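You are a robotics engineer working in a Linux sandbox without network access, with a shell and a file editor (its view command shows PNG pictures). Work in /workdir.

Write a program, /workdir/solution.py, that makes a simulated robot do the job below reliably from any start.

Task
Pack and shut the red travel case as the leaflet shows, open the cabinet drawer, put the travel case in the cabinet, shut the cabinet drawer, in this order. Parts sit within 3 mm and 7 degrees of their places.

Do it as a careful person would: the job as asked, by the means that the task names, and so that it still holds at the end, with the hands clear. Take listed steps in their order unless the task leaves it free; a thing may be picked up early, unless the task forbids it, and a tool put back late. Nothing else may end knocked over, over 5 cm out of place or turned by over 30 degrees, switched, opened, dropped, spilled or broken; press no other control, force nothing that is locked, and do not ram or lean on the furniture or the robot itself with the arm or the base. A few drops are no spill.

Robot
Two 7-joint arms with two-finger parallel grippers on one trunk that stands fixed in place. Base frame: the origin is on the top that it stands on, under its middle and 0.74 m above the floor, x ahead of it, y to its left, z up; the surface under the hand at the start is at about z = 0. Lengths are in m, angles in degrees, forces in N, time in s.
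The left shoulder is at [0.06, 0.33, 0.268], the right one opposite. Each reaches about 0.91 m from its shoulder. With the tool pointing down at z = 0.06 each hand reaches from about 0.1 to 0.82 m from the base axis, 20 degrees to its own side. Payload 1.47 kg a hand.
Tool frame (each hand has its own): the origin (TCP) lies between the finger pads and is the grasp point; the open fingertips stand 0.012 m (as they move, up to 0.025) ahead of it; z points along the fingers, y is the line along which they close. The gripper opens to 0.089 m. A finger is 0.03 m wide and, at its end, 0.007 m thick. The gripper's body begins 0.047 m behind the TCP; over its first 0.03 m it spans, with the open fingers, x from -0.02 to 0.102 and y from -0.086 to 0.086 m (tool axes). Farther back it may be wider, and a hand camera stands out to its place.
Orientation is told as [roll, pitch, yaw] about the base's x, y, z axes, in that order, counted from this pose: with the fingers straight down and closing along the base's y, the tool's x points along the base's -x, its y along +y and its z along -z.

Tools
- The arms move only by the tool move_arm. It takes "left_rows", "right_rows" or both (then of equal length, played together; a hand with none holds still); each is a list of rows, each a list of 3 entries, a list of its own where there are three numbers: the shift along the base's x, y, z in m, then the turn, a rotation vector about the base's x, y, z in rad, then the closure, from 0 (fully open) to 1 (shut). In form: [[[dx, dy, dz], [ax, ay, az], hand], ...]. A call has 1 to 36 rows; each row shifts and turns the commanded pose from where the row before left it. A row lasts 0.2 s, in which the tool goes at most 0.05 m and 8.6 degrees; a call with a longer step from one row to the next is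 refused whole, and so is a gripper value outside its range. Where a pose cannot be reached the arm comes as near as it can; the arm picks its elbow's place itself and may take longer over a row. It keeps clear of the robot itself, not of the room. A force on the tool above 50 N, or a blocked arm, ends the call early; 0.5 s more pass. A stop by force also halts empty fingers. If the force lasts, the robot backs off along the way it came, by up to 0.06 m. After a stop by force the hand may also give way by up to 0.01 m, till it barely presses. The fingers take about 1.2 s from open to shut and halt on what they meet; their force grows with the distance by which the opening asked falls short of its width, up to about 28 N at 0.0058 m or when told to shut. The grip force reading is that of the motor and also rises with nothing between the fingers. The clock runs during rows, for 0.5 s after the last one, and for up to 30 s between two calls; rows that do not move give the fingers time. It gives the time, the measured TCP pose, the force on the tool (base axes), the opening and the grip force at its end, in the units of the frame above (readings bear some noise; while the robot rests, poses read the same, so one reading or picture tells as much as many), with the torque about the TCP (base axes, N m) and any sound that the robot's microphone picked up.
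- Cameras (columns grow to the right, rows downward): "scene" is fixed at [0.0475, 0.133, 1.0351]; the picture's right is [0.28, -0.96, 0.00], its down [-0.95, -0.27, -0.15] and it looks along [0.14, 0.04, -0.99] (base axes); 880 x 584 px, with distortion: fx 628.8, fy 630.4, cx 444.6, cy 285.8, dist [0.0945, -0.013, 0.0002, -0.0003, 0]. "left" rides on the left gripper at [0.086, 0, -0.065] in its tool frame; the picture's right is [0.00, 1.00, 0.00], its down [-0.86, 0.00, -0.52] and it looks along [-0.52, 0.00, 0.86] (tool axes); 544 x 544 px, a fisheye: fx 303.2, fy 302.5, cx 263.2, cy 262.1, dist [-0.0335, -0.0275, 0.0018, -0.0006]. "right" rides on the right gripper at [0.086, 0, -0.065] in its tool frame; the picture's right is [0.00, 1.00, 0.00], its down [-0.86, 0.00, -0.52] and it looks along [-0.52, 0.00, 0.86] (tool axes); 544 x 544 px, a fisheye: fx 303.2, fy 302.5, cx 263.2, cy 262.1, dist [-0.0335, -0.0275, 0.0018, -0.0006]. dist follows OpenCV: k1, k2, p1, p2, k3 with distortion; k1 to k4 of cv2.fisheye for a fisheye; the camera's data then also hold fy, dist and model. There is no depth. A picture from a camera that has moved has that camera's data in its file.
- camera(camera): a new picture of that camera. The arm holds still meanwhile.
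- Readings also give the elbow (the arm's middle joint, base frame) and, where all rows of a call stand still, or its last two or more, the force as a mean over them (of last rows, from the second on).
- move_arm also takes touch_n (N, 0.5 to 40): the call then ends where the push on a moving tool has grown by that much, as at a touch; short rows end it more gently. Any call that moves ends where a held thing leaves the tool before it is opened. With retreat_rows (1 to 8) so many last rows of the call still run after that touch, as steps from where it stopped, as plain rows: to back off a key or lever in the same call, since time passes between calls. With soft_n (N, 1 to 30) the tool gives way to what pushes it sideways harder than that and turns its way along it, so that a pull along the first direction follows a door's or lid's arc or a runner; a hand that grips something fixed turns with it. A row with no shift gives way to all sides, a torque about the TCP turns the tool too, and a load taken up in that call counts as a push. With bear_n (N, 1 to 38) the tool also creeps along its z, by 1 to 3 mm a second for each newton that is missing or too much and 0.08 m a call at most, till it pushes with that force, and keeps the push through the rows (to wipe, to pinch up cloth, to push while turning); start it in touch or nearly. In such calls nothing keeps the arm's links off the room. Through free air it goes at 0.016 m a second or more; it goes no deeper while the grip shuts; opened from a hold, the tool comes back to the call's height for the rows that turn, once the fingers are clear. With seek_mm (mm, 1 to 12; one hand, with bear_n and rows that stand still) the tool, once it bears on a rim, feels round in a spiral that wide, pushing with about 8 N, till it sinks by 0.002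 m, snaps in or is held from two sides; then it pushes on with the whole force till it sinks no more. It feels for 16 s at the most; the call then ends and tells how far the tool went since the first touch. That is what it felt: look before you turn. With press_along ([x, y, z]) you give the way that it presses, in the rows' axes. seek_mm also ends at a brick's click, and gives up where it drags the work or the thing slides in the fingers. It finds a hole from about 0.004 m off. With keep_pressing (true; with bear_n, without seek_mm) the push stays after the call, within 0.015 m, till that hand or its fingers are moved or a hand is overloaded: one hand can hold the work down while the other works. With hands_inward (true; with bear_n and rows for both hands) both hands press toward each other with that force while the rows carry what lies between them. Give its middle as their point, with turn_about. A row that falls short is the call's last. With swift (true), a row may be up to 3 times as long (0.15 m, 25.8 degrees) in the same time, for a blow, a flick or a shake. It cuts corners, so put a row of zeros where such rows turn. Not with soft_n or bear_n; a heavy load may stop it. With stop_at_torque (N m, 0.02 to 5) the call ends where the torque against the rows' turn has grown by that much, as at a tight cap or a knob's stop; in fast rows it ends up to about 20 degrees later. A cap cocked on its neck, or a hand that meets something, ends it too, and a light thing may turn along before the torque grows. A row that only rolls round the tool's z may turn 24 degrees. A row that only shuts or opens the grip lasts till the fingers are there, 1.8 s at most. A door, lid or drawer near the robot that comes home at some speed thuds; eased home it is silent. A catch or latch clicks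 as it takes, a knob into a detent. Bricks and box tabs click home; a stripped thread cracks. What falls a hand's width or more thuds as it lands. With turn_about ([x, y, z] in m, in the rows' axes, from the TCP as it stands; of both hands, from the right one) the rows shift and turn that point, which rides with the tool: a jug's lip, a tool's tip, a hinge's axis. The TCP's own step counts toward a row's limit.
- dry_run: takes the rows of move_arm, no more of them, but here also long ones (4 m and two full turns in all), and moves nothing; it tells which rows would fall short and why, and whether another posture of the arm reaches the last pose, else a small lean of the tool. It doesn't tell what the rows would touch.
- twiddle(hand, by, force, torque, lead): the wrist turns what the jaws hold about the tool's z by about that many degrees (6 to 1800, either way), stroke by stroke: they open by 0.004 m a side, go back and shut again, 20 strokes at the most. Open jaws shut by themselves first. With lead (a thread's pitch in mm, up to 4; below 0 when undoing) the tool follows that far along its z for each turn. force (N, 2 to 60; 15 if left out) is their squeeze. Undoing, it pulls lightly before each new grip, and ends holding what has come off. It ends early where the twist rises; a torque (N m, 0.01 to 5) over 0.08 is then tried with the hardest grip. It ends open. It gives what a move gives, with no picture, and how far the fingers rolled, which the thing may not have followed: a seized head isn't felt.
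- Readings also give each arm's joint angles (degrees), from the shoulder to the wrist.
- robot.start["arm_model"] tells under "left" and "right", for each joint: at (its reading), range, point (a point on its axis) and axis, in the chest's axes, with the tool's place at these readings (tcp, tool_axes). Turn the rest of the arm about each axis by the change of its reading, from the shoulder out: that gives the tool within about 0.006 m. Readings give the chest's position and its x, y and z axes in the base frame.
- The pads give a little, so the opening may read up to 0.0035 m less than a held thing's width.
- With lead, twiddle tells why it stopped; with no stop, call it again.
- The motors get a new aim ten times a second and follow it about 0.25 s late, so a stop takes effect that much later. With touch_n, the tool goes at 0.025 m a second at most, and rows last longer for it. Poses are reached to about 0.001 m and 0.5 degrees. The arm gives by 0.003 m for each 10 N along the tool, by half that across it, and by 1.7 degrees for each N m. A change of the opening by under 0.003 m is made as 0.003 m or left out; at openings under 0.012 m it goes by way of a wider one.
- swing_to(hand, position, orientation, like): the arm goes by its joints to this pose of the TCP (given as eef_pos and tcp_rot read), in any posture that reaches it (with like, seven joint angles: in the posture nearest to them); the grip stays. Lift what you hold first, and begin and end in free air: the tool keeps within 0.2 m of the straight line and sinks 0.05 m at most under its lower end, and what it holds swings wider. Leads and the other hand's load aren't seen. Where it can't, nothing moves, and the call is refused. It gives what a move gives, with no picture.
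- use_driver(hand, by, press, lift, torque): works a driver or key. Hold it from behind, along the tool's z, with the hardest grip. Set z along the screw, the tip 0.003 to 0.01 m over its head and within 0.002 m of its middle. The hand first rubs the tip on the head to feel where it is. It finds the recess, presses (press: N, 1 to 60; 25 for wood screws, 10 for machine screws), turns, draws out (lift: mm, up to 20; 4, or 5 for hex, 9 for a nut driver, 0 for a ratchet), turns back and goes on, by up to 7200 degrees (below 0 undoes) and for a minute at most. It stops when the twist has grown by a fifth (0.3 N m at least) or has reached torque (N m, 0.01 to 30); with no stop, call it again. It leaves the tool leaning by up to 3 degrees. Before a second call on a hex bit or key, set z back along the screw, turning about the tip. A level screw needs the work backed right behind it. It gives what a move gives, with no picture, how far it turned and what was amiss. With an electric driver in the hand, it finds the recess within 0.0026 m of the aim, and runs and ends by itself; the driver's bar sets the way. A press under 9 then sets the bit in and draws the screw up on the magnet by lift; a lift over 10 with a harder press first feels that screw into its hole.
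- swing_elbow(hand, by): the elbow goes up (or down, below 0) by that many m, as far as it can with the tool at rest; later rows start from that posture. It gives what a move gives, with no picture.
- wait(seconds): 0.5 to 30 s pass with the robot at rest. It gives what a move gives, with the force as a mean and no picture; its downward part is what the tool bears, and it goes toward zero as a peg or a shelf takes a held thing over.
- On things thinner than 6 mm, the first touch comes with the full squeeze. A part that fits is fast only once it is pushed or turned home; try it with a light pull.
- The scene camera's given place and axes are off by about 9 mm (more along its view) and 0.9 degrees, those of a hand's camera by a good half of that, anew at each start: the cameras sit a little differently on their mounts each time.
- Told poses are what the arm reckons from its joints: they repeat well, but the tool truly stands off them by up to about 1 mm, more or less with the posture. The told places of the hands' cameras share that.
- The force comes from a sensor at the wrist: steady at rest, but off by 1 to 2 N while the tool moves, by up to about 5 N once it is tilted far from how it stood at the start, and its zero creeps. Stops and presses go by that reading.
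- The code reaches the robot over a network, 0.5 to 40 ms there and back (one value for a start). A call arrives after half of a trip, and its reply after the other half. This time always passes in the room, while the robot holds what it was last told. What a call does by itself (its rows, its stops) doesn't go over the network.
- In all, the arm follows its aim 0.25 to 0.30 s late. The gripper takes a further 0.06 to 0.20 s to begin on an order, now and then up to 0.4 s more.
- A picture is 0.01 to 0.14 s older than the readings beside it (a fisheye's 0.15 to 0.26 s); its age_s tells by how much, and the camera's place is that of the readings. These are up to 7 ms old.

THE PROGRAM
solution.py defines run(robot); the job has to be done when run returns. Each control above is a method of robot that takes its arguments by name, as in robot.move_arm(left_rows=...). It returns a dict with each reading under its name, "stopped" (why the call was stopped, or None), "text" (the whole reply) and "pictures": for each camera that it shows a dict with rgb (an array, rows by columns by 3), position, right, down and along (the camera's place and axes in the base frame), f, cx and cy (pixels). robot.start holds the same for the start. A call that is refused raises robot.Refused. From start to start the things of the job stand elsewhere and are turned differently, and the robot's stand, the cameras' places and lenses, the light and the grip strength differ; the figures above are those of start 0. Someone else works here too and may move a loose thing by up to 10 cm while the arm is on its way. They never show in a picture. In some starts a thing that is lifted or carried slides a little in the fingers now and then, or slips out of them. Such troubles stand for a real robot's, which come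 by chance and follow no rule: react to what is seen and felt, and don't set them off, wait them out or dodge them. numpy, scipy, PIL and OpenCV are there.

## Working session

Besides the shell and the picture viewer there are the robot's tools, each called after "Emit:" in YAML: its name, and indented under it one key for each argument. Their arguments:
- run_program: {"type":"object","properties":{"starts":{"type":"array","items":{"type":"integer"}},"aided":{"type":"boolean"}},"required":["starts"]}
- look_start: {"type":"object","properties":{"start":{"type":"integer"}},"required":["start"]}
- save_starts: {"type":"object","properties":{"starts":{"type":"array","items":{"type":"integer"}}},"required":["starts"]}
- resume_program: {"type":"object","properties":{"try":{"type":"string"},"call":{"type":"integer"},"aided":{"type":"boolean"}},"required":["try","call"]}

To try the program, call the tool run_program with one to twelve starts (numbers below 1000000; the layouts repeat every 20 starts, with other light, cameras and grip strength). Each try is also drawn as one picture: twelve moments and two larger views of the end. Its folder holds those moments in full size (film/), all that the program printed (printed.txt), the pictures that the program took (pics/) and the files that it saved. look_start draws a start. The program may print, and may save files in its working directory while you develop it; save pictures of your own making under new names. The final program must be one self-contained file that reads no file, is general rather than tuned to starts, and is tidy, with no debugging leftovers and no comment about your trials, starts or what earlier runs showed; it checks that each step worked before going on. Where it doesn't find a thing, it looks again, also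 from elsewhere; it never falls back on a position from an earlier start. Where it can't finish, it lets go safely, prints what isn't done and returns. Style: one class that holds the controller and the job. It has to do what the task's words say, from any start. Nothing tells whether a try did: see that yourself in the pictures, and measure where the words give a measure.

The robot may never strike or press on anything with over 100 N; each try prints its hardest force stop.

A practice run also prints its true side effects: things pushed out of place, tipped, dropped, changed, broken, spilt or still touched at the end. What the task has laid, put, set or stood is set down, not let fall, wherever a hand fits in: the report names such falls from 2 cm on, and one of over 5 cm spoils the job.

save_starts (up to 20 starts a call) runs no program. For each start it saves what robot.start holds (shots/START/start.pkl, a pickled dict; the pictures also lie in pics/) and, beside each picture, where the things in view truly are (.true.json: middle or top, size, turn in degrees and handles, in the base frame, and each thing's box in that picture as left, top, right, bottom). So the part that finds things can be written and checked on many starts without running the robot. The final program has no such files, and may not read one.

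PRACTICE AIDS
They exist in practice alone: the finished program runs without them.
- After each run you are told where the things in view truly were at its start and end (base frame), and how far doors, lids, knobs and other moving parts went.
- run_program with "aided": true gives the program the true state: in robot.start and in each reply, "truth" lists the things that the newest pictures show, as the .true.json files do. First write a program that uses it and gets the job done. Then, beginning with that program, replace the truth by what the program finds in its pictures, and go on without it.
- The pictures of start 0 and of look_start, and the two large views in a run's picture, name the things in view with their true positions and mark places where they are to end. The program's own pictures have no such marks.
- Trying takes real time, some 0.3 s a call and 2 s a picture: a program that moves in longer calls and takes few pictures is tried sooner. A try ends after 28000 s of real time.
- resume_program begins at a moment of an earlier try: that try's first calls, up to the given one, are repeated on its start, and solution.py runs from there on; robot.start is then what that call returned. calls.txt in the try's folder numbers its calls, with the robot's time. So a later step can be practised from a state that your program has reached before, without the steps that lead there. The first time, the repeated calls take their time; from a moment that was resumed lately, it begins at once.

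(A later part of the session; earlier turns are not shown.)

```bash
cd /workdir && sed -n 520,1001p dev/e_job.py
```

```text
        poses, flip = raised(poses, self.level), (poses[:, 3] - lie[2]).round()
        berths = at(self.things['rest'], x, tool.berth, 45, flip)
        cost = (3 * np.clip(above, -1, 6) ** 2 * np.sign(above) + abs(x - 5) / 3 - gap / 2 + abs(poses[:, 4]) / 2
                - np.minimum(room('right', berths, self.obstacles('rest')), 15))
        index = self.approach('right', np.stack([raised(poses, 25), poses], 1), ['case', 'rest'], cost)
        pose, x, flip = poses[index], x[index], flip[index]
        self.fingers('right', gap[index])
        self.trim('right')
        self.move('right', raised(pose, -1.5), 1.5, touch=2)
        self.lost.append(lie[:3])
        self.pinch(tool, -x if flip else x, self.pose('right')[2] - self.level - lie[3])
        if lie[4] or pose[4] or lie[3] not in (0, RAIL_TOP):
            return self.put_on_table(x, flip)
        edgewise = self.edgewise(tool)
        self.put_on_rest(tool, x, flip)
        return edgewise

    def put_on_table(self, x, flip):
        """Lay the tool that is held at that x on a free spot nearby."""
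        places = spots((-60, -90, -120))
        poses = at(places, x, 0, fingertip(0) + self.level, flip)
        free = np.minimum(clearance(footprint('shut case', places), self.things).min(-1),
                          room('right', poses, self.things))
        cost = np.linalg.norm(places[:, :2] - self.aim['right'][:2], axis=1) / 20 - np.minimum(free, 25)
        index = self.approach('right', np.stack([raised(poses, 30), poses], 1), cost=cost, pace=30)
        self.move('right', poses[index], 2, touch=6)
        self.release('right', self.gap('right') + 14)
        self.lost.append(places[index])

    def turn_over(self, tool, quarters):
        """Turn the held tool about its length: the left hand takes it end on and spins it between
        the right hand's open fingers, a quarter turn at a time."""
        ends = np.array(self.load['right'])
        point = max(tool.grip[0] - 6, 21), 0, ends[0, 2] - (tool.width if self.edgewise(tool) else tool.height) / 2
        holds = grid(range(240, 361, 40), range(-160, 41, 40), (120, 170), (-75, -90, -105), [45], [0]).T
        takes = np.array([spindle(hold, point) for hold in holds])
        margins = np.minimum(room('left', takes, self.things).min(1), room('right', holds, self.things))
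        index = self.approach('right', holds[:, None], cost=holds[:, 2] / 5 - np.minimum(margins, 55), pace=30)
        before, take, spun = takes[index]
        self.fingers('left', 24)
        self.approach('left', takes[index])
        self.move('left', take, 10)
        self.trim('left')
        ends[:, 2] = PINCH + tool.height / 2
        for _ in range(quarters):
            self.take_over('left', ends)
            self.move('left', spun)
            self.move('right', by(holds[index], [0, 0, PINCH - point[2]]))
            self.take_over('right', ends)
            self.move('left', take)
        self.move('left', before, 15)
        self.park('left')

    def take_over(self, hand, load):
        if self.fingers(hand, 0) < .5:
            raise Setback(f'the {hand} hand missed the tool')
        self.load = {hand: load, OTHER[hand]: []}
        self.fingers(OTHER[hand], 24)

    def put_on_rest(self, tool, x, flip=0):
        """Lay the tool that is held at that x in its berth."""
        pose = at(self.things['rest'], x, tool.berth, RAIL_TOP + self.level + self.load['right'][0][2], flip)
        self.approach('right', [raised(pose, 20), pose], ['rest'], pace=30)
        self.move('right', raised(pose, -1), 3, touch=2)
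        self.release('right', self.gap('right') + 12)

    def tip_in_hand(self, view, tool):
        """The underside of the held tool's tip, in the tool frame."""
        pose, depth = self.pose('right'), self.load['right'][0][2]
        held = np.r_[pose[:2], pose[3]]
        place, score = match([on_red(view)], tool.name, shifted(held, -tool.grip[0]), (8, 2), 0, pose[2] - depth)
        if score < .2 or self.gap('right') < max(tool.width - 4, .8):
            raise Setback(f'the {tool.name} is not in the hand as it should be')
        x, y = local(held, shifted(place, -tool.length / 2))
        return np.array([-x, y, depth])

    def lay(self, tool):
        """Slide the tip of the held tool into its loop and let it lie on the case's floor."""
        self.approach('right', at(self.things['case'], 68, -28.8, 64), pace=35)
        view = self.picture('right')
        tip = self.tip_in_hand(view, tool)
        if self.follow_case(view) is not view:
            self.approach('right', at(self.things['case'], 68, -28.8, 64), pace=35)
        floor = tool.floor + self.level
        depth, first, last, skew = tool.feed

        def tip_at(inside, z, pitch=first, yaw=.7 * skew):
            return by(at(self.things['case'], LOOP_MOUTH - inside, tool.lane, z, yaw, pitch), tip)

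        self.move('right', tip_at(-3, floor + 4), 10)
        self.trim('right')
        self.move('right', tip_at(-3, floor - 1), 1, touch=1.5)
        self.laid.add(tool.name)
        if self.move('right', [tip_at(min(depth, 14), floor - .5), tip_at(depth, floor - .3, last, skew)], 2, touch=5):
            self.move('right', raised(self.aim['right'], .5))
        self.release('right', max(12, tool.width + 3.5))

    def lie_of(self, tool):
        """Look where a tool lies in or near its lane, in the case's frame."""
        view = self.follow_case(self.look('right', at(self.things['case'], -5, tool.lane, 10)[:3], 150))
        case = self.things['case']
        lining = at(case, *grid(np.linspace(-66, 66, 5), np.sign(tool.lane) * np.array([4, 53.5]), [RIM]))
        loop = at(case, *grid((-27.5, -16), tool.lane + np.array([-9, 9]), (tool.floor, tool.floor + tool.height + 2)))
        view = masked(on_red(view), covered(view, lining[:, :3]) * (1 - covered(view, loop[:, :3])))
        place, score = match([view], tool.name, shifted(case, 0, tool.lane), (34, 5), 10, tool.floor)
        if score < .2:
            self.laid.remove(tool.name)
            raise Setback(f'the {tool.name} is not in its lane')
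        return np.r_[local(case, place), wrap(place[2] - case[2])]

    def push_home(self, tool):
        """Push a laid tool through its loop till it is seen to be in its place. The pushes aim
        a little short, since a tool is hard to bring back."""
        goal, before = LOOP_X + tool.heel[0], np.inf
        for count in range(10):
            lie = self.lie_of(tool)
            left, skewed = lie[0] - LOOP_X, abs(lie[2]) > 4.6
            if left < 1.1 + .15 * count and np.hypot(left, lie[1] - tool.lane) < 1.85 + .07 * count and not skewed:
                return
            if abs(left) < 6 and (count and left < 0 or abs(before - left) < 2):
                goal -= left - .7
            before = left
            (tip_x, tip_y, _), (heel_x, heel_y, _) = shifted(lie, np.array([-tool.length / 2, tool.heel[0]]))
            if tip_x > LOOP_MOUTH - 2 and abs(tip_y - tool.lane) > 3:
                self.drag(tool, lie, 2 if heel_x < 50 else 0, tool.lane - tip_y)
            elif left < 3 * skewed or heel_x > 58:
                self.drag(tool, lie, 1.5 + 3 * skewed - left if left < 3 else -15, tool.lane - heel_y)
            else:
                self.push(tool, lie, goal)
        raise Setback(f'the {tool.name} does not go into its place')

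    @contextmanager
    def case_held(self, forward):
        """Have the left hand bear on the case: on its front rims against a forward push, else
        on the floor behind them, between the lanes."""
        over = holder(self.things['case'], -72 if forward else -49.5, 25)
        away = by(over, [0, 0, 45])
        self.fingers('left', 58 if forward else 34)
        self.approach('left', [away, over], ['case'])
        self.move('left', over, 15)
        if not self.move('left', raised(over, -19), 1.5, touch=3):
            raise Setback('the left hand missed the case')
        self.move('left', raised(self.aim['left'], -3))
        yield
        self.move('left', [over, away], 12)
        self.park('left')

    def push(self, tool, lie, goal):
        """Push a tool's rear end to a goal with the back of a finger, steering it onto the middle
        of its lane. A rear end close to the wall is started with the other finger outside the wall."""
        heel_x, heel_y, _ = shifted(lie, tool.heel[0])
        gap, goal = (0, goal) if heel_x < 50 else (24, 42)
        start = heel_x + min(((53.4 if gap == 0 else 60.4) - heel_x) / 2, 5)
        steer = np.clip(1.45 * (tool.lane - heel_y), -9, 9)
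        y = np.sign(tool.lane) * np.clip(abs(tool.lane) - 4, 21 + abs(steer) / 2, 36 - abs(steer) / 2)
        z = tool.floor + tool.heel[1] + self.level + fingertip(gap)
        xs = np.array([start, start, heel_x, (heel_x + 3 * goal) / 4, goal]) + FINGER + gap / 2
        plans = np.array([at(self.things['case'], xs, y + steer * np.array([-.5, -.5, -.5, .5, .5]),
                             z + np.array([15, 0, 0, 0, 0]), yaw) for yaw in (-90, 90)])
        plan = plans[self.approach('right', plans, ['case'])]
        ahead = unit(plan[2] - plan[1])
        self.fingers('right', gap)
        with self.case_held(True):
            case, _ = fit(self.picture('right'), 'case', self.things['case']) or (self.things['case'], None)
            plan[:, :2] += (shifted(case, heel_x, y) - shifted(self.things['case'], heel_x, y))[:2]
            self.things['case'] = case
            self.move('right', plan[0], 5)
            self.trim('right')
            for _ in range(4):
                if not self.move('right', plan[1], 2, touch=2):
                    break
                plan[2:, 2] = self.aim['right'][2] + .4
                if plan[2, 2] < z + tool.height + .5:
                    break
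                plan[1] += 1.2 * ahead
                plan[2:, 2] = z
                self.move('right', [raised(self.aim['right'], 2), raised(plan[1], 11)], 4)
            self.move('right', plan[2:], 2, touch=8)
            back = self.aim['right'] - 2 * ahead
            self.move('right', [back, raised(back, 25)], 12)

    def drag(self, tool, lie, way, aside):
        """Slide a tool along its lane and across it, with an edge of the fingertips pressed on its back."""
        x, y, _ = shifted(lie, min(tool.heel[0] - 5, 55 - lie[0]))
        path = np.array([x, y, tool.floor + tool.height + self.level]) + [[0, 0, 15], [0, 0, 0], [way, aside, 0]]
        turn, lean = grid((0, 20, -20, 35, -35), (25, 15))[..., None]
        plans = by(at(self.things['case'], *path.T, 180 + turn, -lean), [14, 0, fingertip(0)])
        plan = plans[self.approach('right', plans, ['case'], (abs(turn) / 5 - lean / 2)[:, 0])]
        self.fingers('right', 0)
        with self.case_held(way < 0):
            self.trim('right')
            plan[1:, 2] = self.touch_down('right', plan[1]) - 5
            self.move('right', plan[1], 2)
            self.shove('right', plan[2])
            self.move('right', raised(self.aim['right'], np.array([6, 25])), 8)

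    def check_packing(self):
        """Look at each tool once more, and see to any that has shifted since it was packed."""
        self.park('left')
        for tool in TOOLS:
            x, y, yaw = self.lie_of(tool) if tool.name in self.laid else np.full(3, np.inf)
            if np.hypot(x - LOOP_X, y - tool.lane) > 2.5 or abs(yaw) > 6:
                self.pack(tool)
        self.lost.clear()

    # --------------------------------------------------------------------------------- the lid

    def shut_case(self):
        """Swing the lid over and press it home, till the case is seen and felt to be shut."""
        hand = 'right'
        for _ in range(4):
            seen = self.sight_case(hand)
            if seen == 'case':
                if self.lost or self.swung:
                    self.check_packing()
                hand = self.make_room_for_lid()
                self.raise_lid(hand)
            elif seen and self.press_lid(hand):
                return
            self.lower_lid(hand)
        raise Setback('the lid does not shut')

    def sight_case(self, hand):
        """Look at the case and keep it under the name of the state that it is seen in. Gives that
        name, or None if it looks neither open nor shut, as when its lid stands."""
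        self.park(OTHER[hand])
        state = 'case' if 'case' in self.things else 'shut case'
        hinge = shifted(self.things[state], 0, HALF * (state == 'shut case'))
        for span, reach in ((220, 60), (340, 170)):
            view = self.look(hand, at(hinge, 0, -15, 10)[:3], span)
            for name, place in (('case', hinge), ('shut case', shifted(hinge, 0, -HALF))):
                place = self.recognise(view, name, place, reach)
                if place is not None:
                    self.things = {**self.obstacles('case', 'shut case'), name: place}
                    return name
        if state == 'case':
            raise Setback('the case is not to be seen')

    def make_room_for_lid(self):
        """Move the case unless a hand has good room to swing its lid, and that has not failed there
        again and again. Gives the hand that is to do it."""
        others, case = self.obstacles('case'), self.things['case']
        cases = np.vstack([case, spots(range(-180, 180, 15))])
        free = np.minimum(clearance(footprint('case', cases), others).min(-1) - 10,
                          np.max([room('right', hinge_grip(cases, 38, flip), others) for flip in (0, 180)], 0))
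        free[0] = np.inf
        worth = np.minimum([lid_room(hand, cases, others) for hand in SIDE], np.minimum(free, 22))
        worth -= remoteness(cases, case) / 30 + sum(5 * (remoteness(cases, place) < 40) for place in self.swung)
        worth[:, 0] += 5
        for side, index in zip(*np.unravel_index(np.argsort(-worth, None)[:8], worth.shape)):
            hand, arcs = list(SIDE)[side], lid_arcs(cases[index], 6)
            self.park(OTHER[hand])
            self.untwist(hand)
            if any(self.route(hand, arc[0], arc) for arc in arcs[arc_room(hand, arcs, others) > 0]):
                if index:
                    self.park('left')
                    self.move_case(cases[index])
                return hand
        raise Setback('there is no room to swing the lid')

    def raise_lid(self, hand):
        """Pinch the lid's end wall and swing it up till it stands. The hand turns before it leans,
        since both at once would fling the elbow aside."""
        self.park(OTHER[hand])
        self.locate(hand, 'case')
        case = self.things['case']
        self.swung.append(case)
        arcs = lid_arcs(case, 6)
        arc = arcs[self.approach(hand, arcs, ['case'], -np.minimum(arc_room(hand, arcs, self.obstacles('case')), 22))]
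        self.fingers(hand, 13)
        self.approach(hand, arc[1:], ['case'])
        self.grasp(hand, arc[2], 13, 2.5, .5)
        self.things = {**self.obstacles('case'), 'shut case': shifted(case, 0, -HALF)}
        self.move(hand, arc[3:-2], 5, touch=10)
        self.fingers(hand, 13)
        self.move(hand, withdrawal(self.aim[hand], 18), 12)

    def lower_lid(self, hand):
        """With a finger on either side of the standing lid's edge, tip it over and ease it down."""
        hinge = shifted(self.things['shut case'], 0, HALF)
        starts = at(hinge, 35, -3, 62, np.array([0, 180]))
        flip = 180 * self.approach(hand, np.stack([raised(starts, 50), starts], 1), ['shut case'])
        self.fingers(hand, 80)
        if self.move(hand, starts[flip // 180], 6, touch=3):
            raise Setback('the fingers met the lid on the way down')
        self.fingers(hand, 45)
        for ajar in (78, 66, 54, 44, 36, 30, 25, 21):
            pose, self.opening[hand] = astride(hinge, ajar, flip)
            self.move(hand, pose, 4)
        aside = raised(self.aim[hand], 0)
        aside[:2] = shifted(np.r_[aside[:2], hinge[2]], 0, -5)[:2]
        self.move(hand, [aside, raised(aside, 50)], 4)

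    def press_lid(self, hand):
        """Press on the lid near its clasp, and tell whether it lies as low as a shut lid does."""
        self.fingers(hand, 0)
        poses = at(self.things['shut case'], 0, -8, SHUT_HEIGHT + fingertip(0), np.arange(0, 360, 90))
        pose = poses[self.approach(hand, np.stack([raised(poses, 60), poses], 1), ['shut case'])]
        shut = not self.move(hand, raised(pose, 4), 5, touch=3) and self.move(hand, raised(pose, -5), 1.5, touch=3)
        if shut:
            self.move(hand, raised(self.aim[hand], -3), 1.5)
        self.move(hand, raised(pose, 60), 15)
        return shut

    # ----------------------------------------------------------------------------- the cabinet

    def out(self):
        return -local(self.things['cabinet'], self.things['drawer'])[1]

    def read_drawer(self, hand):
        """Look where the cabinet stands and how far its drawer is out."""
        self.park(OTHER[hand])
        for span, reach in ((290, 30), (350, 120), (250, 120)):
            view = self.look(hand, at(self.things['cabinet'], 0, -85 - self.out() / 2, 44)[:3], span)
            state = 'cabinet' if self.out() > 30 else 'shut cabinet'
            cabinet = self.recognise(view, state, self.things['cabinet'], reach)
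            if cabinet is not None:
                for part, y, out, play, least in (('drawer', -88, 78, 62, .45), ('knob', -109.5, 8, 10, .25)):
                    place, score = match([view], part, shifted(cabinet, 0, y - out), (0, play), 0)
                    if score > least:
                        out = np.clip(y - local(cabinet, place)[1], 0, DRAWER_TRAVEL)
                        self.things.update(cabinet=cabinet, drawer=shifted(cabinet, 0, -out))
                        return
        raise Setback('the drawer is not to be seen')

    def nudge_cabinet(self):
        """If the robot is in the drawer's way, slide the cabinet back a little by the shut drawer's knob."""
        for _ in range(2):
            cabinet = self.things['cabinet']
            moved = np.linalg.norm((cabinet - self.homes.setdefault('cabinet', cabinet))[:2])
            behind = clearance(footprint('cabinet', cabinet), self.obstacles('cabinet', 'drawer'), ()).min()
            way = min(DRAWER_TRAVEL + 2 - drawer_limit(cabinet), 41 - moved, behind - 5)
            if way > 3:
                self.read_drawer(self.stroke(0, way))

    def clear_drawers_way(self):
        """Have the shut case lie clear of the drawer, where a hand that reaches into it can take it."""
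        self.read_drawer('left')
        self.nudge_cabinet()
        cabinet = self.things['cabinet']
        out = min(drawer_limit(cabinet), DRAWER_TRAVEL)
        others = {**self.obstacles('shut case'), 'drawer': shifted(cabinet, 0, -out)}
        places = np.vstack([self.things['shut case'], spots(range(-90, 90, 30))])
        reaching = [np.minimum(body_room(hand, places, 0, others),
                               body_room(hand, berth_in_drawer(cabinet, out), DRAWER_FLOOR, {})) for hand in SIDE]
        free = np.minimum(np.max(reaching, 0), clearance(footprint('shut case', places), others).min(-1) - 15)
        if free[0] < 8:
            now = self.obstacles('shut case')
            carrying = np.array([body_room(hand, places, 0, now) for hand in SIDE])
            carrying = np.minimum(carrying, carrying[:, :1])
            best = np.argmax(np.minimum(np.minimum(free, carrying.max(0)), 20)
                             - np.linalg.norm(places[:, :2] - places[0, :2], axis=1) / 40)
            hand = list(SIDE)[carrying[:, best].argmax()]
            self.put(hand, self.sight_shut_case(hand), places[best], 0, 15)
            self.sight_shut_case(hand)

    def slide_drawer(self, opening):
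        """Pull the drawer out as far as it comes, or push it home; with a new grip where room ends."""
        hand, before = 'left', -np.inf
        for _ in range(5):
            self.read_drawer(hand)
            goal = min(drawer_limit(self.things['cabinet']), DRAWER_TRAVEL) if opening else 0
            at_stop = abs(self.out() - before) < 2 and (self.out() > 100 if opening else self.out() < 5)
            if abs(self.out() - goal) < 2.5 or at_stop:
                return
            before, hand = self.out(), self.stroke(goal)
        raise Setback('the drawer does not go all the way')

    def stroke(self, goal, beyond=0.):
        """Slide the drawer toward a goal with one grip, and the cabinet so far beyond. Gives the hand."""
        cabinet, start = self.things['cabinet'], self.out()
        inward = at(cabinet, 0, 1) - at(cabinet)
        for hand, poses, gap, width, out in drawer_strokes(cabinet, start, goal, self.obstacles('drawer'))[:30]:
            self.park(OTHER[hand])
            self.untwist(hand)
            if self.travel(hand, withdrawal(poses[0], 45)[0], [*poses, *withdrawal(poses[-1] + beyond * inward, 45)]):
                self.grasp(hand, poses[0], gap, width)
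                end = self.aim[hand] + (start - out) * inward
                self.things.update(cabinet=shifted(cabinet, 0, beyond), drawer=shifted(cabinet, 0, beyond - out))
                if beyond:
                    self.shove(hand, end + beyond * inward)
                elif not self.move(hand, end - np.clip(start - out, -6, 6) * inward, 5, touch=7):
                    self.move(hand, end + {0: 4, DRAWER_TRAVEL: -2}.get(out, 0) * inward, 1, touch=4)
                self.fingers(hand, gap)
                self.move(hand, withdrawal(self.aim[hand], 45), 15)
                return hand
        raise Setback('no hand reaches the drawer')

    def sight_shut_case(self, hand):
        """Look at the shut case and give the height of its underside; after a fall, feel for that."""
        self.park(OTHER[hand])
        base = DRAWER_FLOOR * (distance(at(self.things['shut case']), 'drawer', self.things['drawer']) < 0)
        self.locate(hand, 'shut case', 200, base)
        if self.lost:
            print('The shut case has fallen; the tools in it cannot be checked again.')
            self.fingers(hand, 0)
            poses = at(self.things['shut case'], 0, 0, 105 + fingertip(0), np.arange(0, 360, 45))
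            self.move(hand, raised(poses[self.approach(hand, poses[:, None])], -82), 3, touch=2)
            base = max(self.pose(hand)[2] - fingertip(0) - SHUT_HEIGHT, 0)
            self.move(hand, raised(self.aim[hand], 60), 15)
            self.locate(hand, 'shut case', 200, base)
        return base

    def put(self, hand, base, goal, floor, height):
        """Take the shut case across its width, and set it down on a floor from that height."""
        flip, turn, pitch = grid((0, 180), (0, 180), BODY_PITCHES)
        here = body_grip(self.things['shut case'], base, flip, pitch)
        there = body_grip(goal, floor, flip + turn, pitch)
        ending = np.minimum(room(hand, there, {} if floor else self.obstacles('shut case')), 25)
        swing = np.array([abs(winding(hand, a) - winding(hand, b))[0] for a, b in zip(here, there)])
        above, gap, but = (35, 75, ['shut case']) if base < 5 else (60, 66, ['shut case', 'drawer'])
        index = self.approach(hand, np.stack([raised(here, above), here], 1), but, pitch / 10 + swing / 30 - ending)
        self.grasp(hand, here[index], gap, 56)
        self.lost.clear()
        self.carry(hand, 'shut case', goal + [0, 0, turn[index]], there[index], height)
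        self.release(hand, 63, height + 30)

    def stow_case(self):
        """Set the shut case down in the open drawer, and see that it lies there."""
        berth = berth_in_drawer(self.things['cabinet'], self.out())
        margins = {hand: min(body_room(hand, self.things['shut case'], 0, self.obstacles('shut case')),
                             body_room(hand, berth, DRAWER_FLOOR, {})) for hand in SIDE}
        hand = max(margins, key=margins.get)
        self.read_drawer(hand)
        for _ in range(3):
            base = self.sight_shut_case(hand)
            x, y = local(self.things['drawer'], footprint('shut case', self.things['shut case']))
            if abs(base - DRAWER_FLOOR) < 6 and abs(x).max() < 110 and y.min() > -80:
                del self.things['shut case']
                return
            self.put(hand, base, berth_in_drawer(self.things['cabinet'], self.out()), DRAWER_FLOOR, 53)
        raise Setback('the case does not lie in the drawer')

    # --------------------------------------------------------------------------------- the job

    def tidy_up(self):
        """Slide the rest back to where it stood, and take the hands away."""
        self.park('left')
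        if 'rest' in self.homes:
            self.drag_rest(self.homes['rest'])
        self.park('right')

    def steps(self):
        return [('find the things', self.survey),
                ("calibrate the right hand's camera", partial(self.calibrate, 'right')),
                ('make room to work', self.arrange),
                ('feel the height of the case', self.feel_level),
                ("calibrate the left hand's camera", partial(self.calibrate, 'left')),
                *[(f'pack the {tool.name}', partial(self.pack, tool)) for tool in TOOLS],
                ('check the packing', self.check_packing),
                ('shut the case', self.shut_case),
                ("clear the drawer's way", self.clear_drawers_way),
                ('open the drawer', partial(self.slide_drawer, True)),
                ('put the case in the drawer', self.stow_case),
                ('shut the drawer', partial(self.slide_drawer, False)),
                ('tidy up', self.tidy_up)]

    def recover(self, afresh):
        """Let go after a setback and, to start afresh, bring both arms into a plain posture."""
        swings = [partial(self.swing_up, hand, 370, 330 * SIDE[hand]) for hand in SIDE if afresh]
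        for action in [self.let_go, *swings]:
            with suppress(Setback, self.robot.Refused):
                action()

    def run(self):
        steps = self.steps()
        for index, (name, step) in enumerate(steps):
            for attempt in range(6):
                try:
                    step()
                    break
                except (Setback, self.robot.Refused, LookupError, ValueError) as setback:
                    print(f'{name}: {setback}')
                    self.recover(attempt % 2)
            else:
                print('Not done: ' + ', '.join(name for name, _ in steps[index:]))
                return
        print('Done.')


def run(robot):
    Job(robot).run()
```

```bash
cd /workdir && cat dev/a_head.py dev/x_belief.py dev/shim.py
```

```text
"""Pack the manicure set, shut its travel case and put the case away in the cabinet drawer.

Lengths are in mm and angles in degrees. A place is (x, y, yaw) on the table. A pose is
(x, y, z, yaw, pitch, roll) of a TCP: with all angles zero the fingers point down and the hand's
camera is on the side of the robot; a positive pitch raises the camera.
"""
from collections import namedtuple
from contextlib import contextmanager, suppress
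from functools import partial
from itertools import product

import cv2
import numpy as np
from scipy.ndimage import gaussian_filter1d, map_coordinates
from scipy.optimize import least_squares
from scipy.spatial.transform import Rotation

Setback = RuntimeError

# ---------------------------------------------------------------------------------- the robot

SHOULDER = {'left': np.array([60., 330, 268]), 'right': np.array([60., -330, 268])}
OTHER = {'left': 'right', 'right': 'left'}
SIDE = {'left': 1, 'right': -1}
PARK = {'left': np.array([245., 680, 210, -118, 0, 0]), 'right': np.array([210., -610, 300, 118, 0, 0])}
LOOKOUTS = [('right', 300, -170), ('left', 300, 250), ('right', 330, -400), ('left', 330, 470),
            ('right', 240, -60), ('left', 240, 100)]
COLUMNS = [(60, 330, 62), (60, -330, 62), (10, 0, 55)]  # x, y, radius
HAND_BALLS = np.array([[0, 0, 8, 17], [0, 42, -66, 30], [0, -42, -66, 30], [50, 0, -62, 24], [86, 0, -65, 21],
                       [0, 0, -120, 42], [0, 0, -180, 46], [0, 0, -247, 50]], float)  # x, y, z, radius
CAMERA = np.array([86., 0, -65])
SIGHT = np.array([-.309, 0, .951])  # the line of sight through the picture's free part
FULL_GAP = 88.8
FINGER = 7.  # thickness at the tip
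PINCH = 20.5  # how far ahead of the TCP a tool is taken over from the other hand

# --------------------------------------------------------------------------------- the things

# The case's frame lies on the middle of its hinge, with y toward the lid. As the leaflet shows,
# each tool ends centred under the loop of its lane with its tip toward -x, the lid's tools first.
LOOP_X, LOOP_MOUTH = -22., -16.5
LID_FLOOR, BASE_FLOOR, RIM, HINGE, SHUT_HEIGHT = 6.7, 5., 13.4, 13.7, 27.5
HALF = 29.  # from the hinge to the middle of the shut case
RAIL_TOP = 18.
DRAWER_TRAVEL, DRAWER_FLOOR = 135., 23.5
BODY_PITCHES = (0, 12, 25)  # of a grip across the shut case

# lane: y in the case; berth: y on the rest; profile: (x, half width) from the tip to the rear;
# grip and heel: x and height at which the fingertips hold and push the tool; feed: depth in the
# loop, first and last pitch and skew with which it is laid, so that the fingers clear the walls.
Tool = namedtuple('Tool', 'name lane floor berth length width height profile grip heel feed')
TOOLS = [
    Tool('cuticle pusher', 45.3, LID_FLOOR, -48, 80, 6, 4,
         [(-39.5, 1.2), (-34.5, 2.7), (-22.5, 1.2), (-16.5, 3), (24.5, 3), (27.5, 1.2), (34.5, 2), (40.5, .3)],
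         (30, -.8), (24, 1.3), (19, -7, -2, -4.5)),
    Tool('ear pick', 28.8, LID_FLOOR, 48, 74, 5, 4,
         [(-37, .8), (-32, 2), (-29, .9), (-15, .9), (-9, 2.5), (36, 2.5), (37, 1.5)],
         (37.5, -1.8), (37, .5), (21, -7, -2.5, 0)),
    Tool('nail file', 12.3, LID_FLOOR, -16, 80, 9, 4,
         [(-40, .3), (-32, 3), (-25, 4), (-10, 4.4), (35, 4.6), (40, 2)],
         (41, -1), (39.5, .5), (20, -7.5, -2.5, 5)),
    Tool('fingernail clipper', -12.3, BASE_FLOOR, -80, 52, 10, 7,
         [(-26, 1.5), (-20, 3.2), (-10, 4.6), (0, 5), (26, 5)],
         (30, 2.7), (26, .8), (5, -10, -10, 0)),
    Tool('toenail clipper', -45.3, BASE_FLOOR, 16, 62, 12, 7,
         [(-31, 2), (-23, 4), (-12, 5.5), (0, 6), (31, 6)],
         (35, 2.7), (31, .8), (5, -8, -8, 0)),
    Tool('tweezers', -28.8, BASE_FLOOR, 80, 78, 8, 5,
         [(-38, 1.8), (-29, 3.3), (-19, 4.1), (16, 4.1), (40, 1.3)],
         (22, -.6), (39, .5), (14, -6, -2, 0)),
]

# Boxes for keeping clear of things: half length along x, lowest y, highest y, top.
SOLIDS = {'case': [(70, -57, 57, 15)], 'shut case': [(70, -29, 29, 28)], 'rest': [(40, -100, 100, 25)],
          'cabinet': [(129, -94, 94, 92)], 'drawer': [(108, -89, 60, 63), (121, -89, -72, 77), (11, -118, -89, 55)]}


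def rectangle(x0, x1, y0, y1):
    return np.array([[x0, y0], [x1, y0], [x1, y1], [x0, y1]], float)


def outline(corners, low, high, facing=1):
    """Stations (x, y, normal x, normal y, low z, high z) on the sides of a polygon."""
    stations = []
    for a, b in zip(corners, np.roll(corners, -1, 0)):
        length = np.linalg.norm(b - a)
        x, y = (b - a) / length
        stations += [[*(a + s * np.array([x, y])), facing * y, -facing * x, low, high]
                     for s in np.linspace(9, length - 9, 20 if length > 100 else 12)]
    return np.array(stations)


def leaflet_strip(up, columns, half, weight):
    """A level strip of the leaflet's leaning face, that far up from its lower edge."""
    y = .47 * up - 96.5
    return Layer('pink', .88 * up, [rectangle(x - half, x + half, y - 5, y + 5) for x in columns], weight, 0)


# How things look from above: the cell of the finest search and layers of colour. A layer with a
# rim also asks that its colour ends at its polygons.
Layer = namedtuple('Layer', 'colour height polygons weight rim')
HALVES = [rectangle(-67.4, 67.4, 3.15, 54.2), rectangle(-67.4, 67.4, -54.2, -3.15)]
CABINET_TOP = rectangle(-126, 126, -91.5, 91.5)
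PATTERNS = {
    'case': (1, [Layer('red', 11, HALVES, 1, 10), Layer('black', 10, [rectangle(-27, -17, -52, 52)], .3, 0)]),
    'shut case': (1, [Layer('red', 22, [rectangle(-69, 69, -27.5, 27.5)], 1, 10)]),
    'rest': (1, [Layer('brown', 6, [rectangle(-40, 40, -100, 100)], 1, 10),
                 Layer('blue', 22, [rectangle(-36, 36, 77, 83)], .3, 0)]),
    **dict.fromkeys(('cabinet', 'shut cabinet'), (2, [Layer('orange', 92, [CABINET_TOP], 1, 25)])),
    'drawer': (.5, [Layer('warm', 73, [rectangle(-110, 110, 0, 6)], 1, 0),
                    Layer('warm', 73, [rectangle(-110, 110, -6, 0)], -1, 0)]),
    'knob': (.5, [Layer('golden', 44, [rectangle(-11, 11, -6, 6)], 1, 4)]),
    'leaflet': (2, [leaflet_strip(up, (-133, 0, 133), 45, .25) for up in (48, 95, 172, 205)]
                + [leaflet_strip(up, (0,), 200, -.3) for up in (8, 137)]
                + [leaflet_strip(up, (-200, -67, 67, 200), 8, -.3) for up in (72, 190)]),
}
PATTERNS.update({tool.name: (.4, [Layer('blue' if tool.name == 'tweezers' else 'light', .7 * tool.height, [
    np.array(tool.profile + [(x, -y) for x, y in tool.profile[::-1]], float)], 1, 2)]) for tool in TOOLS})

SPREADS = {'cabinet': 80, 'leaflet': 60}  # how far these may be turned from facing the robot

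# Sharp edges for exact fits: the colour that ends at them, and their stations. A drawer that is
# nearly shut would pass for the cabinet's front edge, so the back edge serves then.
EDGES = {'case': ('green', np.vstack([outline(half, 11.7, RIM, -1) for half in HALVES])),
         'cabinet': ('orange', np.array([s for s in outline(CABINET_TOP, 86, 92) if s[1] < 30])),
         'shut cabinet': ('orange', np.array([s for s in outline(CABINET_TOP + [0, -1], 86, 92) if s[1] > -90]))}

# shifts the program's belief, as if someone had moved the thing while the arm was on its way
import random
_ap=Dbg.approach
def approach(self, hand, plans, but=(), cost=0., pace=45.):
    if not hasattr(self,'rng'):
        self.rng=random.Random(int(abs(self.robot.start['pictures']['scene']['rgb'].sum())));
    return _ap(self, hand, plans, but, cost, pace)
Dbg.approach=approach
_st=Dbg.steps
def steps(self):
    rng=random.Random(int(self.robot.start['pictures']['scene']['rgb'].sum()))
    chosen=set(rng.sample([1,2,3,4,5,6,8,10,11,12,13,14,15,16,17],6))
    def w(i,name,f):
        def g():
            if i in chosen:
                chosen.discard(i)
                k=rng.choice({1:['case'],2:['case','rest'],3:['case'],4:['case'],11:['case'],12:['case'],13:['shut case','cabinet'],14:['cabinet'],15:['shut case'],16:['cabinet'],17:['rest']}.get(i,['case','rest']))
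                a=rng.uniform(0,6.28); r=rng.uniform(30,100); d=np.array([r*np.cos(a),r*np.sin(a),rng.uniform(-15,15)])
                if k=='cabinet':
                    out=self.out(); self.things['drawer']=shifted(self.things[k]+d,0,-out)
                self.things[k]=self.things[k]+d; print('belief',i,k,d)
            f()
        return name,g
    return [w(i,*s) for i,s in enumerate(_st(self))]
Dbg.steps=steps


import re, pickle, time as _time, traceback
JOINTS = False
np.set_printoptions(precision=1, suppress=True, linewidth=200)
_match, _solve, _fit = match, solve, fit
def match(views, name, centre, reach, spread, base=0.):
    r = _match(views, name, centre, reach, spread, base)
    print('    match', name, r[0], 'd', np.r_[local(np.asarray(centre), r[0]), r[0][2] - centre[2]], '%.2f' % r[1])
    if 'n' in views[-1]:
        with open('marks.txt', 'a') as f: f.write(repr((views[-1]['n'], name, r[0].tolist(), float(base), float(r[1]), views[-1]['mount'].tolist())) + '\n')
    return r
def solve(views, *a):
    r = _solve(views, *a)
    if len(views) > 1: print('    solve', r[0], r[1].round(2).tolist(), '%.2f' % r[2])
    return r
def fit(view, name, place, freedom=0):
    r = _fit(view, name, place, freedom)
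    print('    fit', name, r and (r[0], len(r[1][0])))
    return r
_stray = find_stray
def find_stray(views, tool, centre, reach, *a):
    r = _stray(views, tool, centre, reach, *a); print('    stray', reach, r[0], '%.2f' % r[1]); return r
_unl = unlikeness
def unlikeness(*a):
    r = _unl(*a); print('   unlike %.3f' % r); return r
class Counting:
    def __init__(s, r): s.r = r; s.n = 0; s.start = s.last = r.start; s.Refused = r.Refused
    def __getattr__(s, k):
        def f(**a):
            s.n += 1
            try: r = getattr(s.r, k)(**a)
            except s.Refused as e: print('    REFUSED', k, str(e)[:200]); raise
            if k == 'dry_run' and 'short' in r['text']: print('    DRY', r['text'].replace('\n', ' ')[:700])
            if k == 'swing_to': print('    swing', a['hand'], np.int32(s.last[a['hand'] + '_joint angles']), np.int32(r[a['hand'] + '_joint angles']), r['stopped'] or '')
            if 'left_joint angles' in r: s.last = r
            return r
        return f
RESUME = None
class Dbg(Job):
    n = first = 0
    def truth(self, reply):
        t = reply.get('truth')
        if t:
            moved = []
            for x in (t['things'] if isinstance(t, dict) else t):
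                o = self.T.get(x['name']); self.T[x['name']] = x
                if o and 'centre' in x and 'elastic' not in x['name'] and 'lid' not in x['name']:
                    d = 1000 * (np.array(x['centre']) - o['centre']); a = wrap(x.get('yaw', 0) - o.get('yaw', 0))
                    if np.linalg.norm(d) > 3 or abs(a) > 3: moved.append('%s %s %d' % (x['name'].split()[-1][:4] + x['name'][0], np.int32(d.round()), a))
            if moved: print('    MOVED', '; '.join(moved))
    def picture(self, hand):
        self.readings = self.robot.wait(seconds=.6)
        reply = self.robot.camera(camera=hand); self.truth(reply)
        p = reply['pictures'][hand]; Dbg.n += 1
        v = make_view(p, self.pose(hand), self.gap(hand), self.mount[hand]); v['n'] = Dbg.n
        pickle.dump(({k: x for k, x in p.items() if k != 'rgb'}, cv2.imencode('.jpg', p['rgb'], [1, 97, cv2.IMWRITE_JPEG_SAMPLING_FACTOR, cv2.IMWRITE_JPEG_SAMPLING_FACTOR_444])[1], self.pose(hand), self.gap(hand), self.mount[hand], dict(self.things), dict(self.T)), open('v%03d.pkl' % Dbg.n, 'wb'))
        print('  pic', Dbg.n, hand, self.pose(hand), 'j', np.int32(self.readings[hand + '_joint angles']), 't=%.0f' % self.readings['time'])
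        return v
    def move(self, hand, poses, pace=45., touch=None):
        try: r = super().move(hand, poses, pace, touch)
        except Setback:
            print('    FAILED', hand, self.pose(hand), 'to', np.atleast_2d(poses)[-1], 'j', np.int32(self.readings[hand + '_joint angles']), re.findall(r'[^\n]*short by[^\n]*', self.readings['text'])[:1]); raise
        if JOINTS: print('    j', hand, self.pose(hand), np.int32(self.readings[hand + '_joint angles']))
        snd = [l for l in self.readings['text'].split('\n') if 'sound' in l or 'thud' in l or 'click' in l]
        if touch or snd or False:
            c = self.things.get('case', self.things.get('shut case')); p = self.pose(hand)
            print('    touch', hand, r, p, 'off', p[:3] - np.atleast_2d(poses)[-1][:3], 'F', np.array(self.readings[hand + '_ft_force']), 'gap %.1f' % self.gap(hand), snd or '', str(self.readings['stopped'])[:60] if r and VERB else '')
        return r
    def lie_of(self, tool):
        r = super().lie_of(tool)
        T = {k: v for k, v in self.T.items()}
        t = [v for k, v in T.items() if k.endswith(tool.name)]; c = T.get('travel case')
        if t and c:
            g = lambda v: np.r_[1000 * np.array(v['centre'][:2]), v['yaw']]
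            try: h = shifted(g(c), 0, 29.3); print('    true lie', np.r_[local(h, g(t[0])), wrap(g(t[0])[2] - h[2])])
            except Exception as e: print('    ', t, e)
        return r
    def tr(self, tool):
        for k, v in self.T.items():
            if k.endswith(tool.name): print('   TRUE', tool.name, 1000 * np.array(v['centre']), v['yaw'], 'tilt', v.get('tilt'))
    def inspect(self, tool, least):
        r = super().inspect(tool, least); self.tr(tool); return r
    def find(self, tool):
        r = super().find(tool); self.tr(tool); return r
    def reaches(self, hand, poses):
        r = super().reaches(hand, poses)
        if not r: print('    dry run fails', hand, poses[0], poses[-1])
        return r
    def fingers(self, hand, gap):
        was = self.opening[hand]; r = super().fingers(hand, gap)
        if gap == 0 and was != 0: print('    closed', hand, self.pose(hand), 'gap %.1f' % r, 'grip', self.readings[hand + '_grasp_force'], 'F', np.array(self.readings[hand + '_ft_force']), 'j', np.int32(self.readings[hand + '_joint angles']))
        return r
    def run(self):
        self.T = {}; self.robot = Counting(self.robot)
        if RESUME:
            self.robot.n, self.first, state = RESUME; self.__dict__.update(pickle.loads(state))
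            self.__dict__.setdefault('swung', [])
            if getattr(self, 'home', None) is not None: self.homes['rest'] = self.home
        for name in SHOW:
            def wrapped(*a, _f=getattr(self, name), _n=name):
                r = _f(*a); print('  ' + _n, getattr(a[-1], 'name', '') if a else '', r); return r
            setattr(self, name, wrapped)
        super().run()
    def steps(self):
        def wrap_step(index, name, step):
            def f():
                state = {k: v for k, v in self.__dict__.items() if k not in ['robot', 'readings', 'T', 'first'] + SHOW}
                with open('states.txt', 'a') as o: o.write(repr((self.robot.n, index, pickle.dumps(state))) + '\n')
                print('==', index, name, 'call', self.robot.n, 't=%.0f' % self.readings['time'], 'real %.0f' % (_time.time() - T0)); step()
                if name.startswith('feel'): print('  level', self.level)
            return name, f
        return [wrap_step(i, *s) for i, s in enumerate(super().steps())][self.first:STOP]
SHOW = ['find', 'retrieve', 'drag', 'plan_table', 'tip_in_hand', 'lie_of', 'sight_case', 'make_room_for_lid', 'press_lid', 'stroke', 'sight_shut_case']
def run(robot):
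    global T0; T0 = _time.time()
    import sys, io
    log = open('log.txt', 'w'); out = sys.stdout
    class Tee:
        line = ''
        def write(s, t):
            log.write(t); log.flush(); s.line += t
            if s.line.endswith('\n'):
                if not s.line.startswith((' ', '==')): out.write(s.line)
                s.line = ''
        def flush(s): pass
    sys.stdout = Tee()
    try: Dbg(robot).run()
    finally: sys.stdout = out
```

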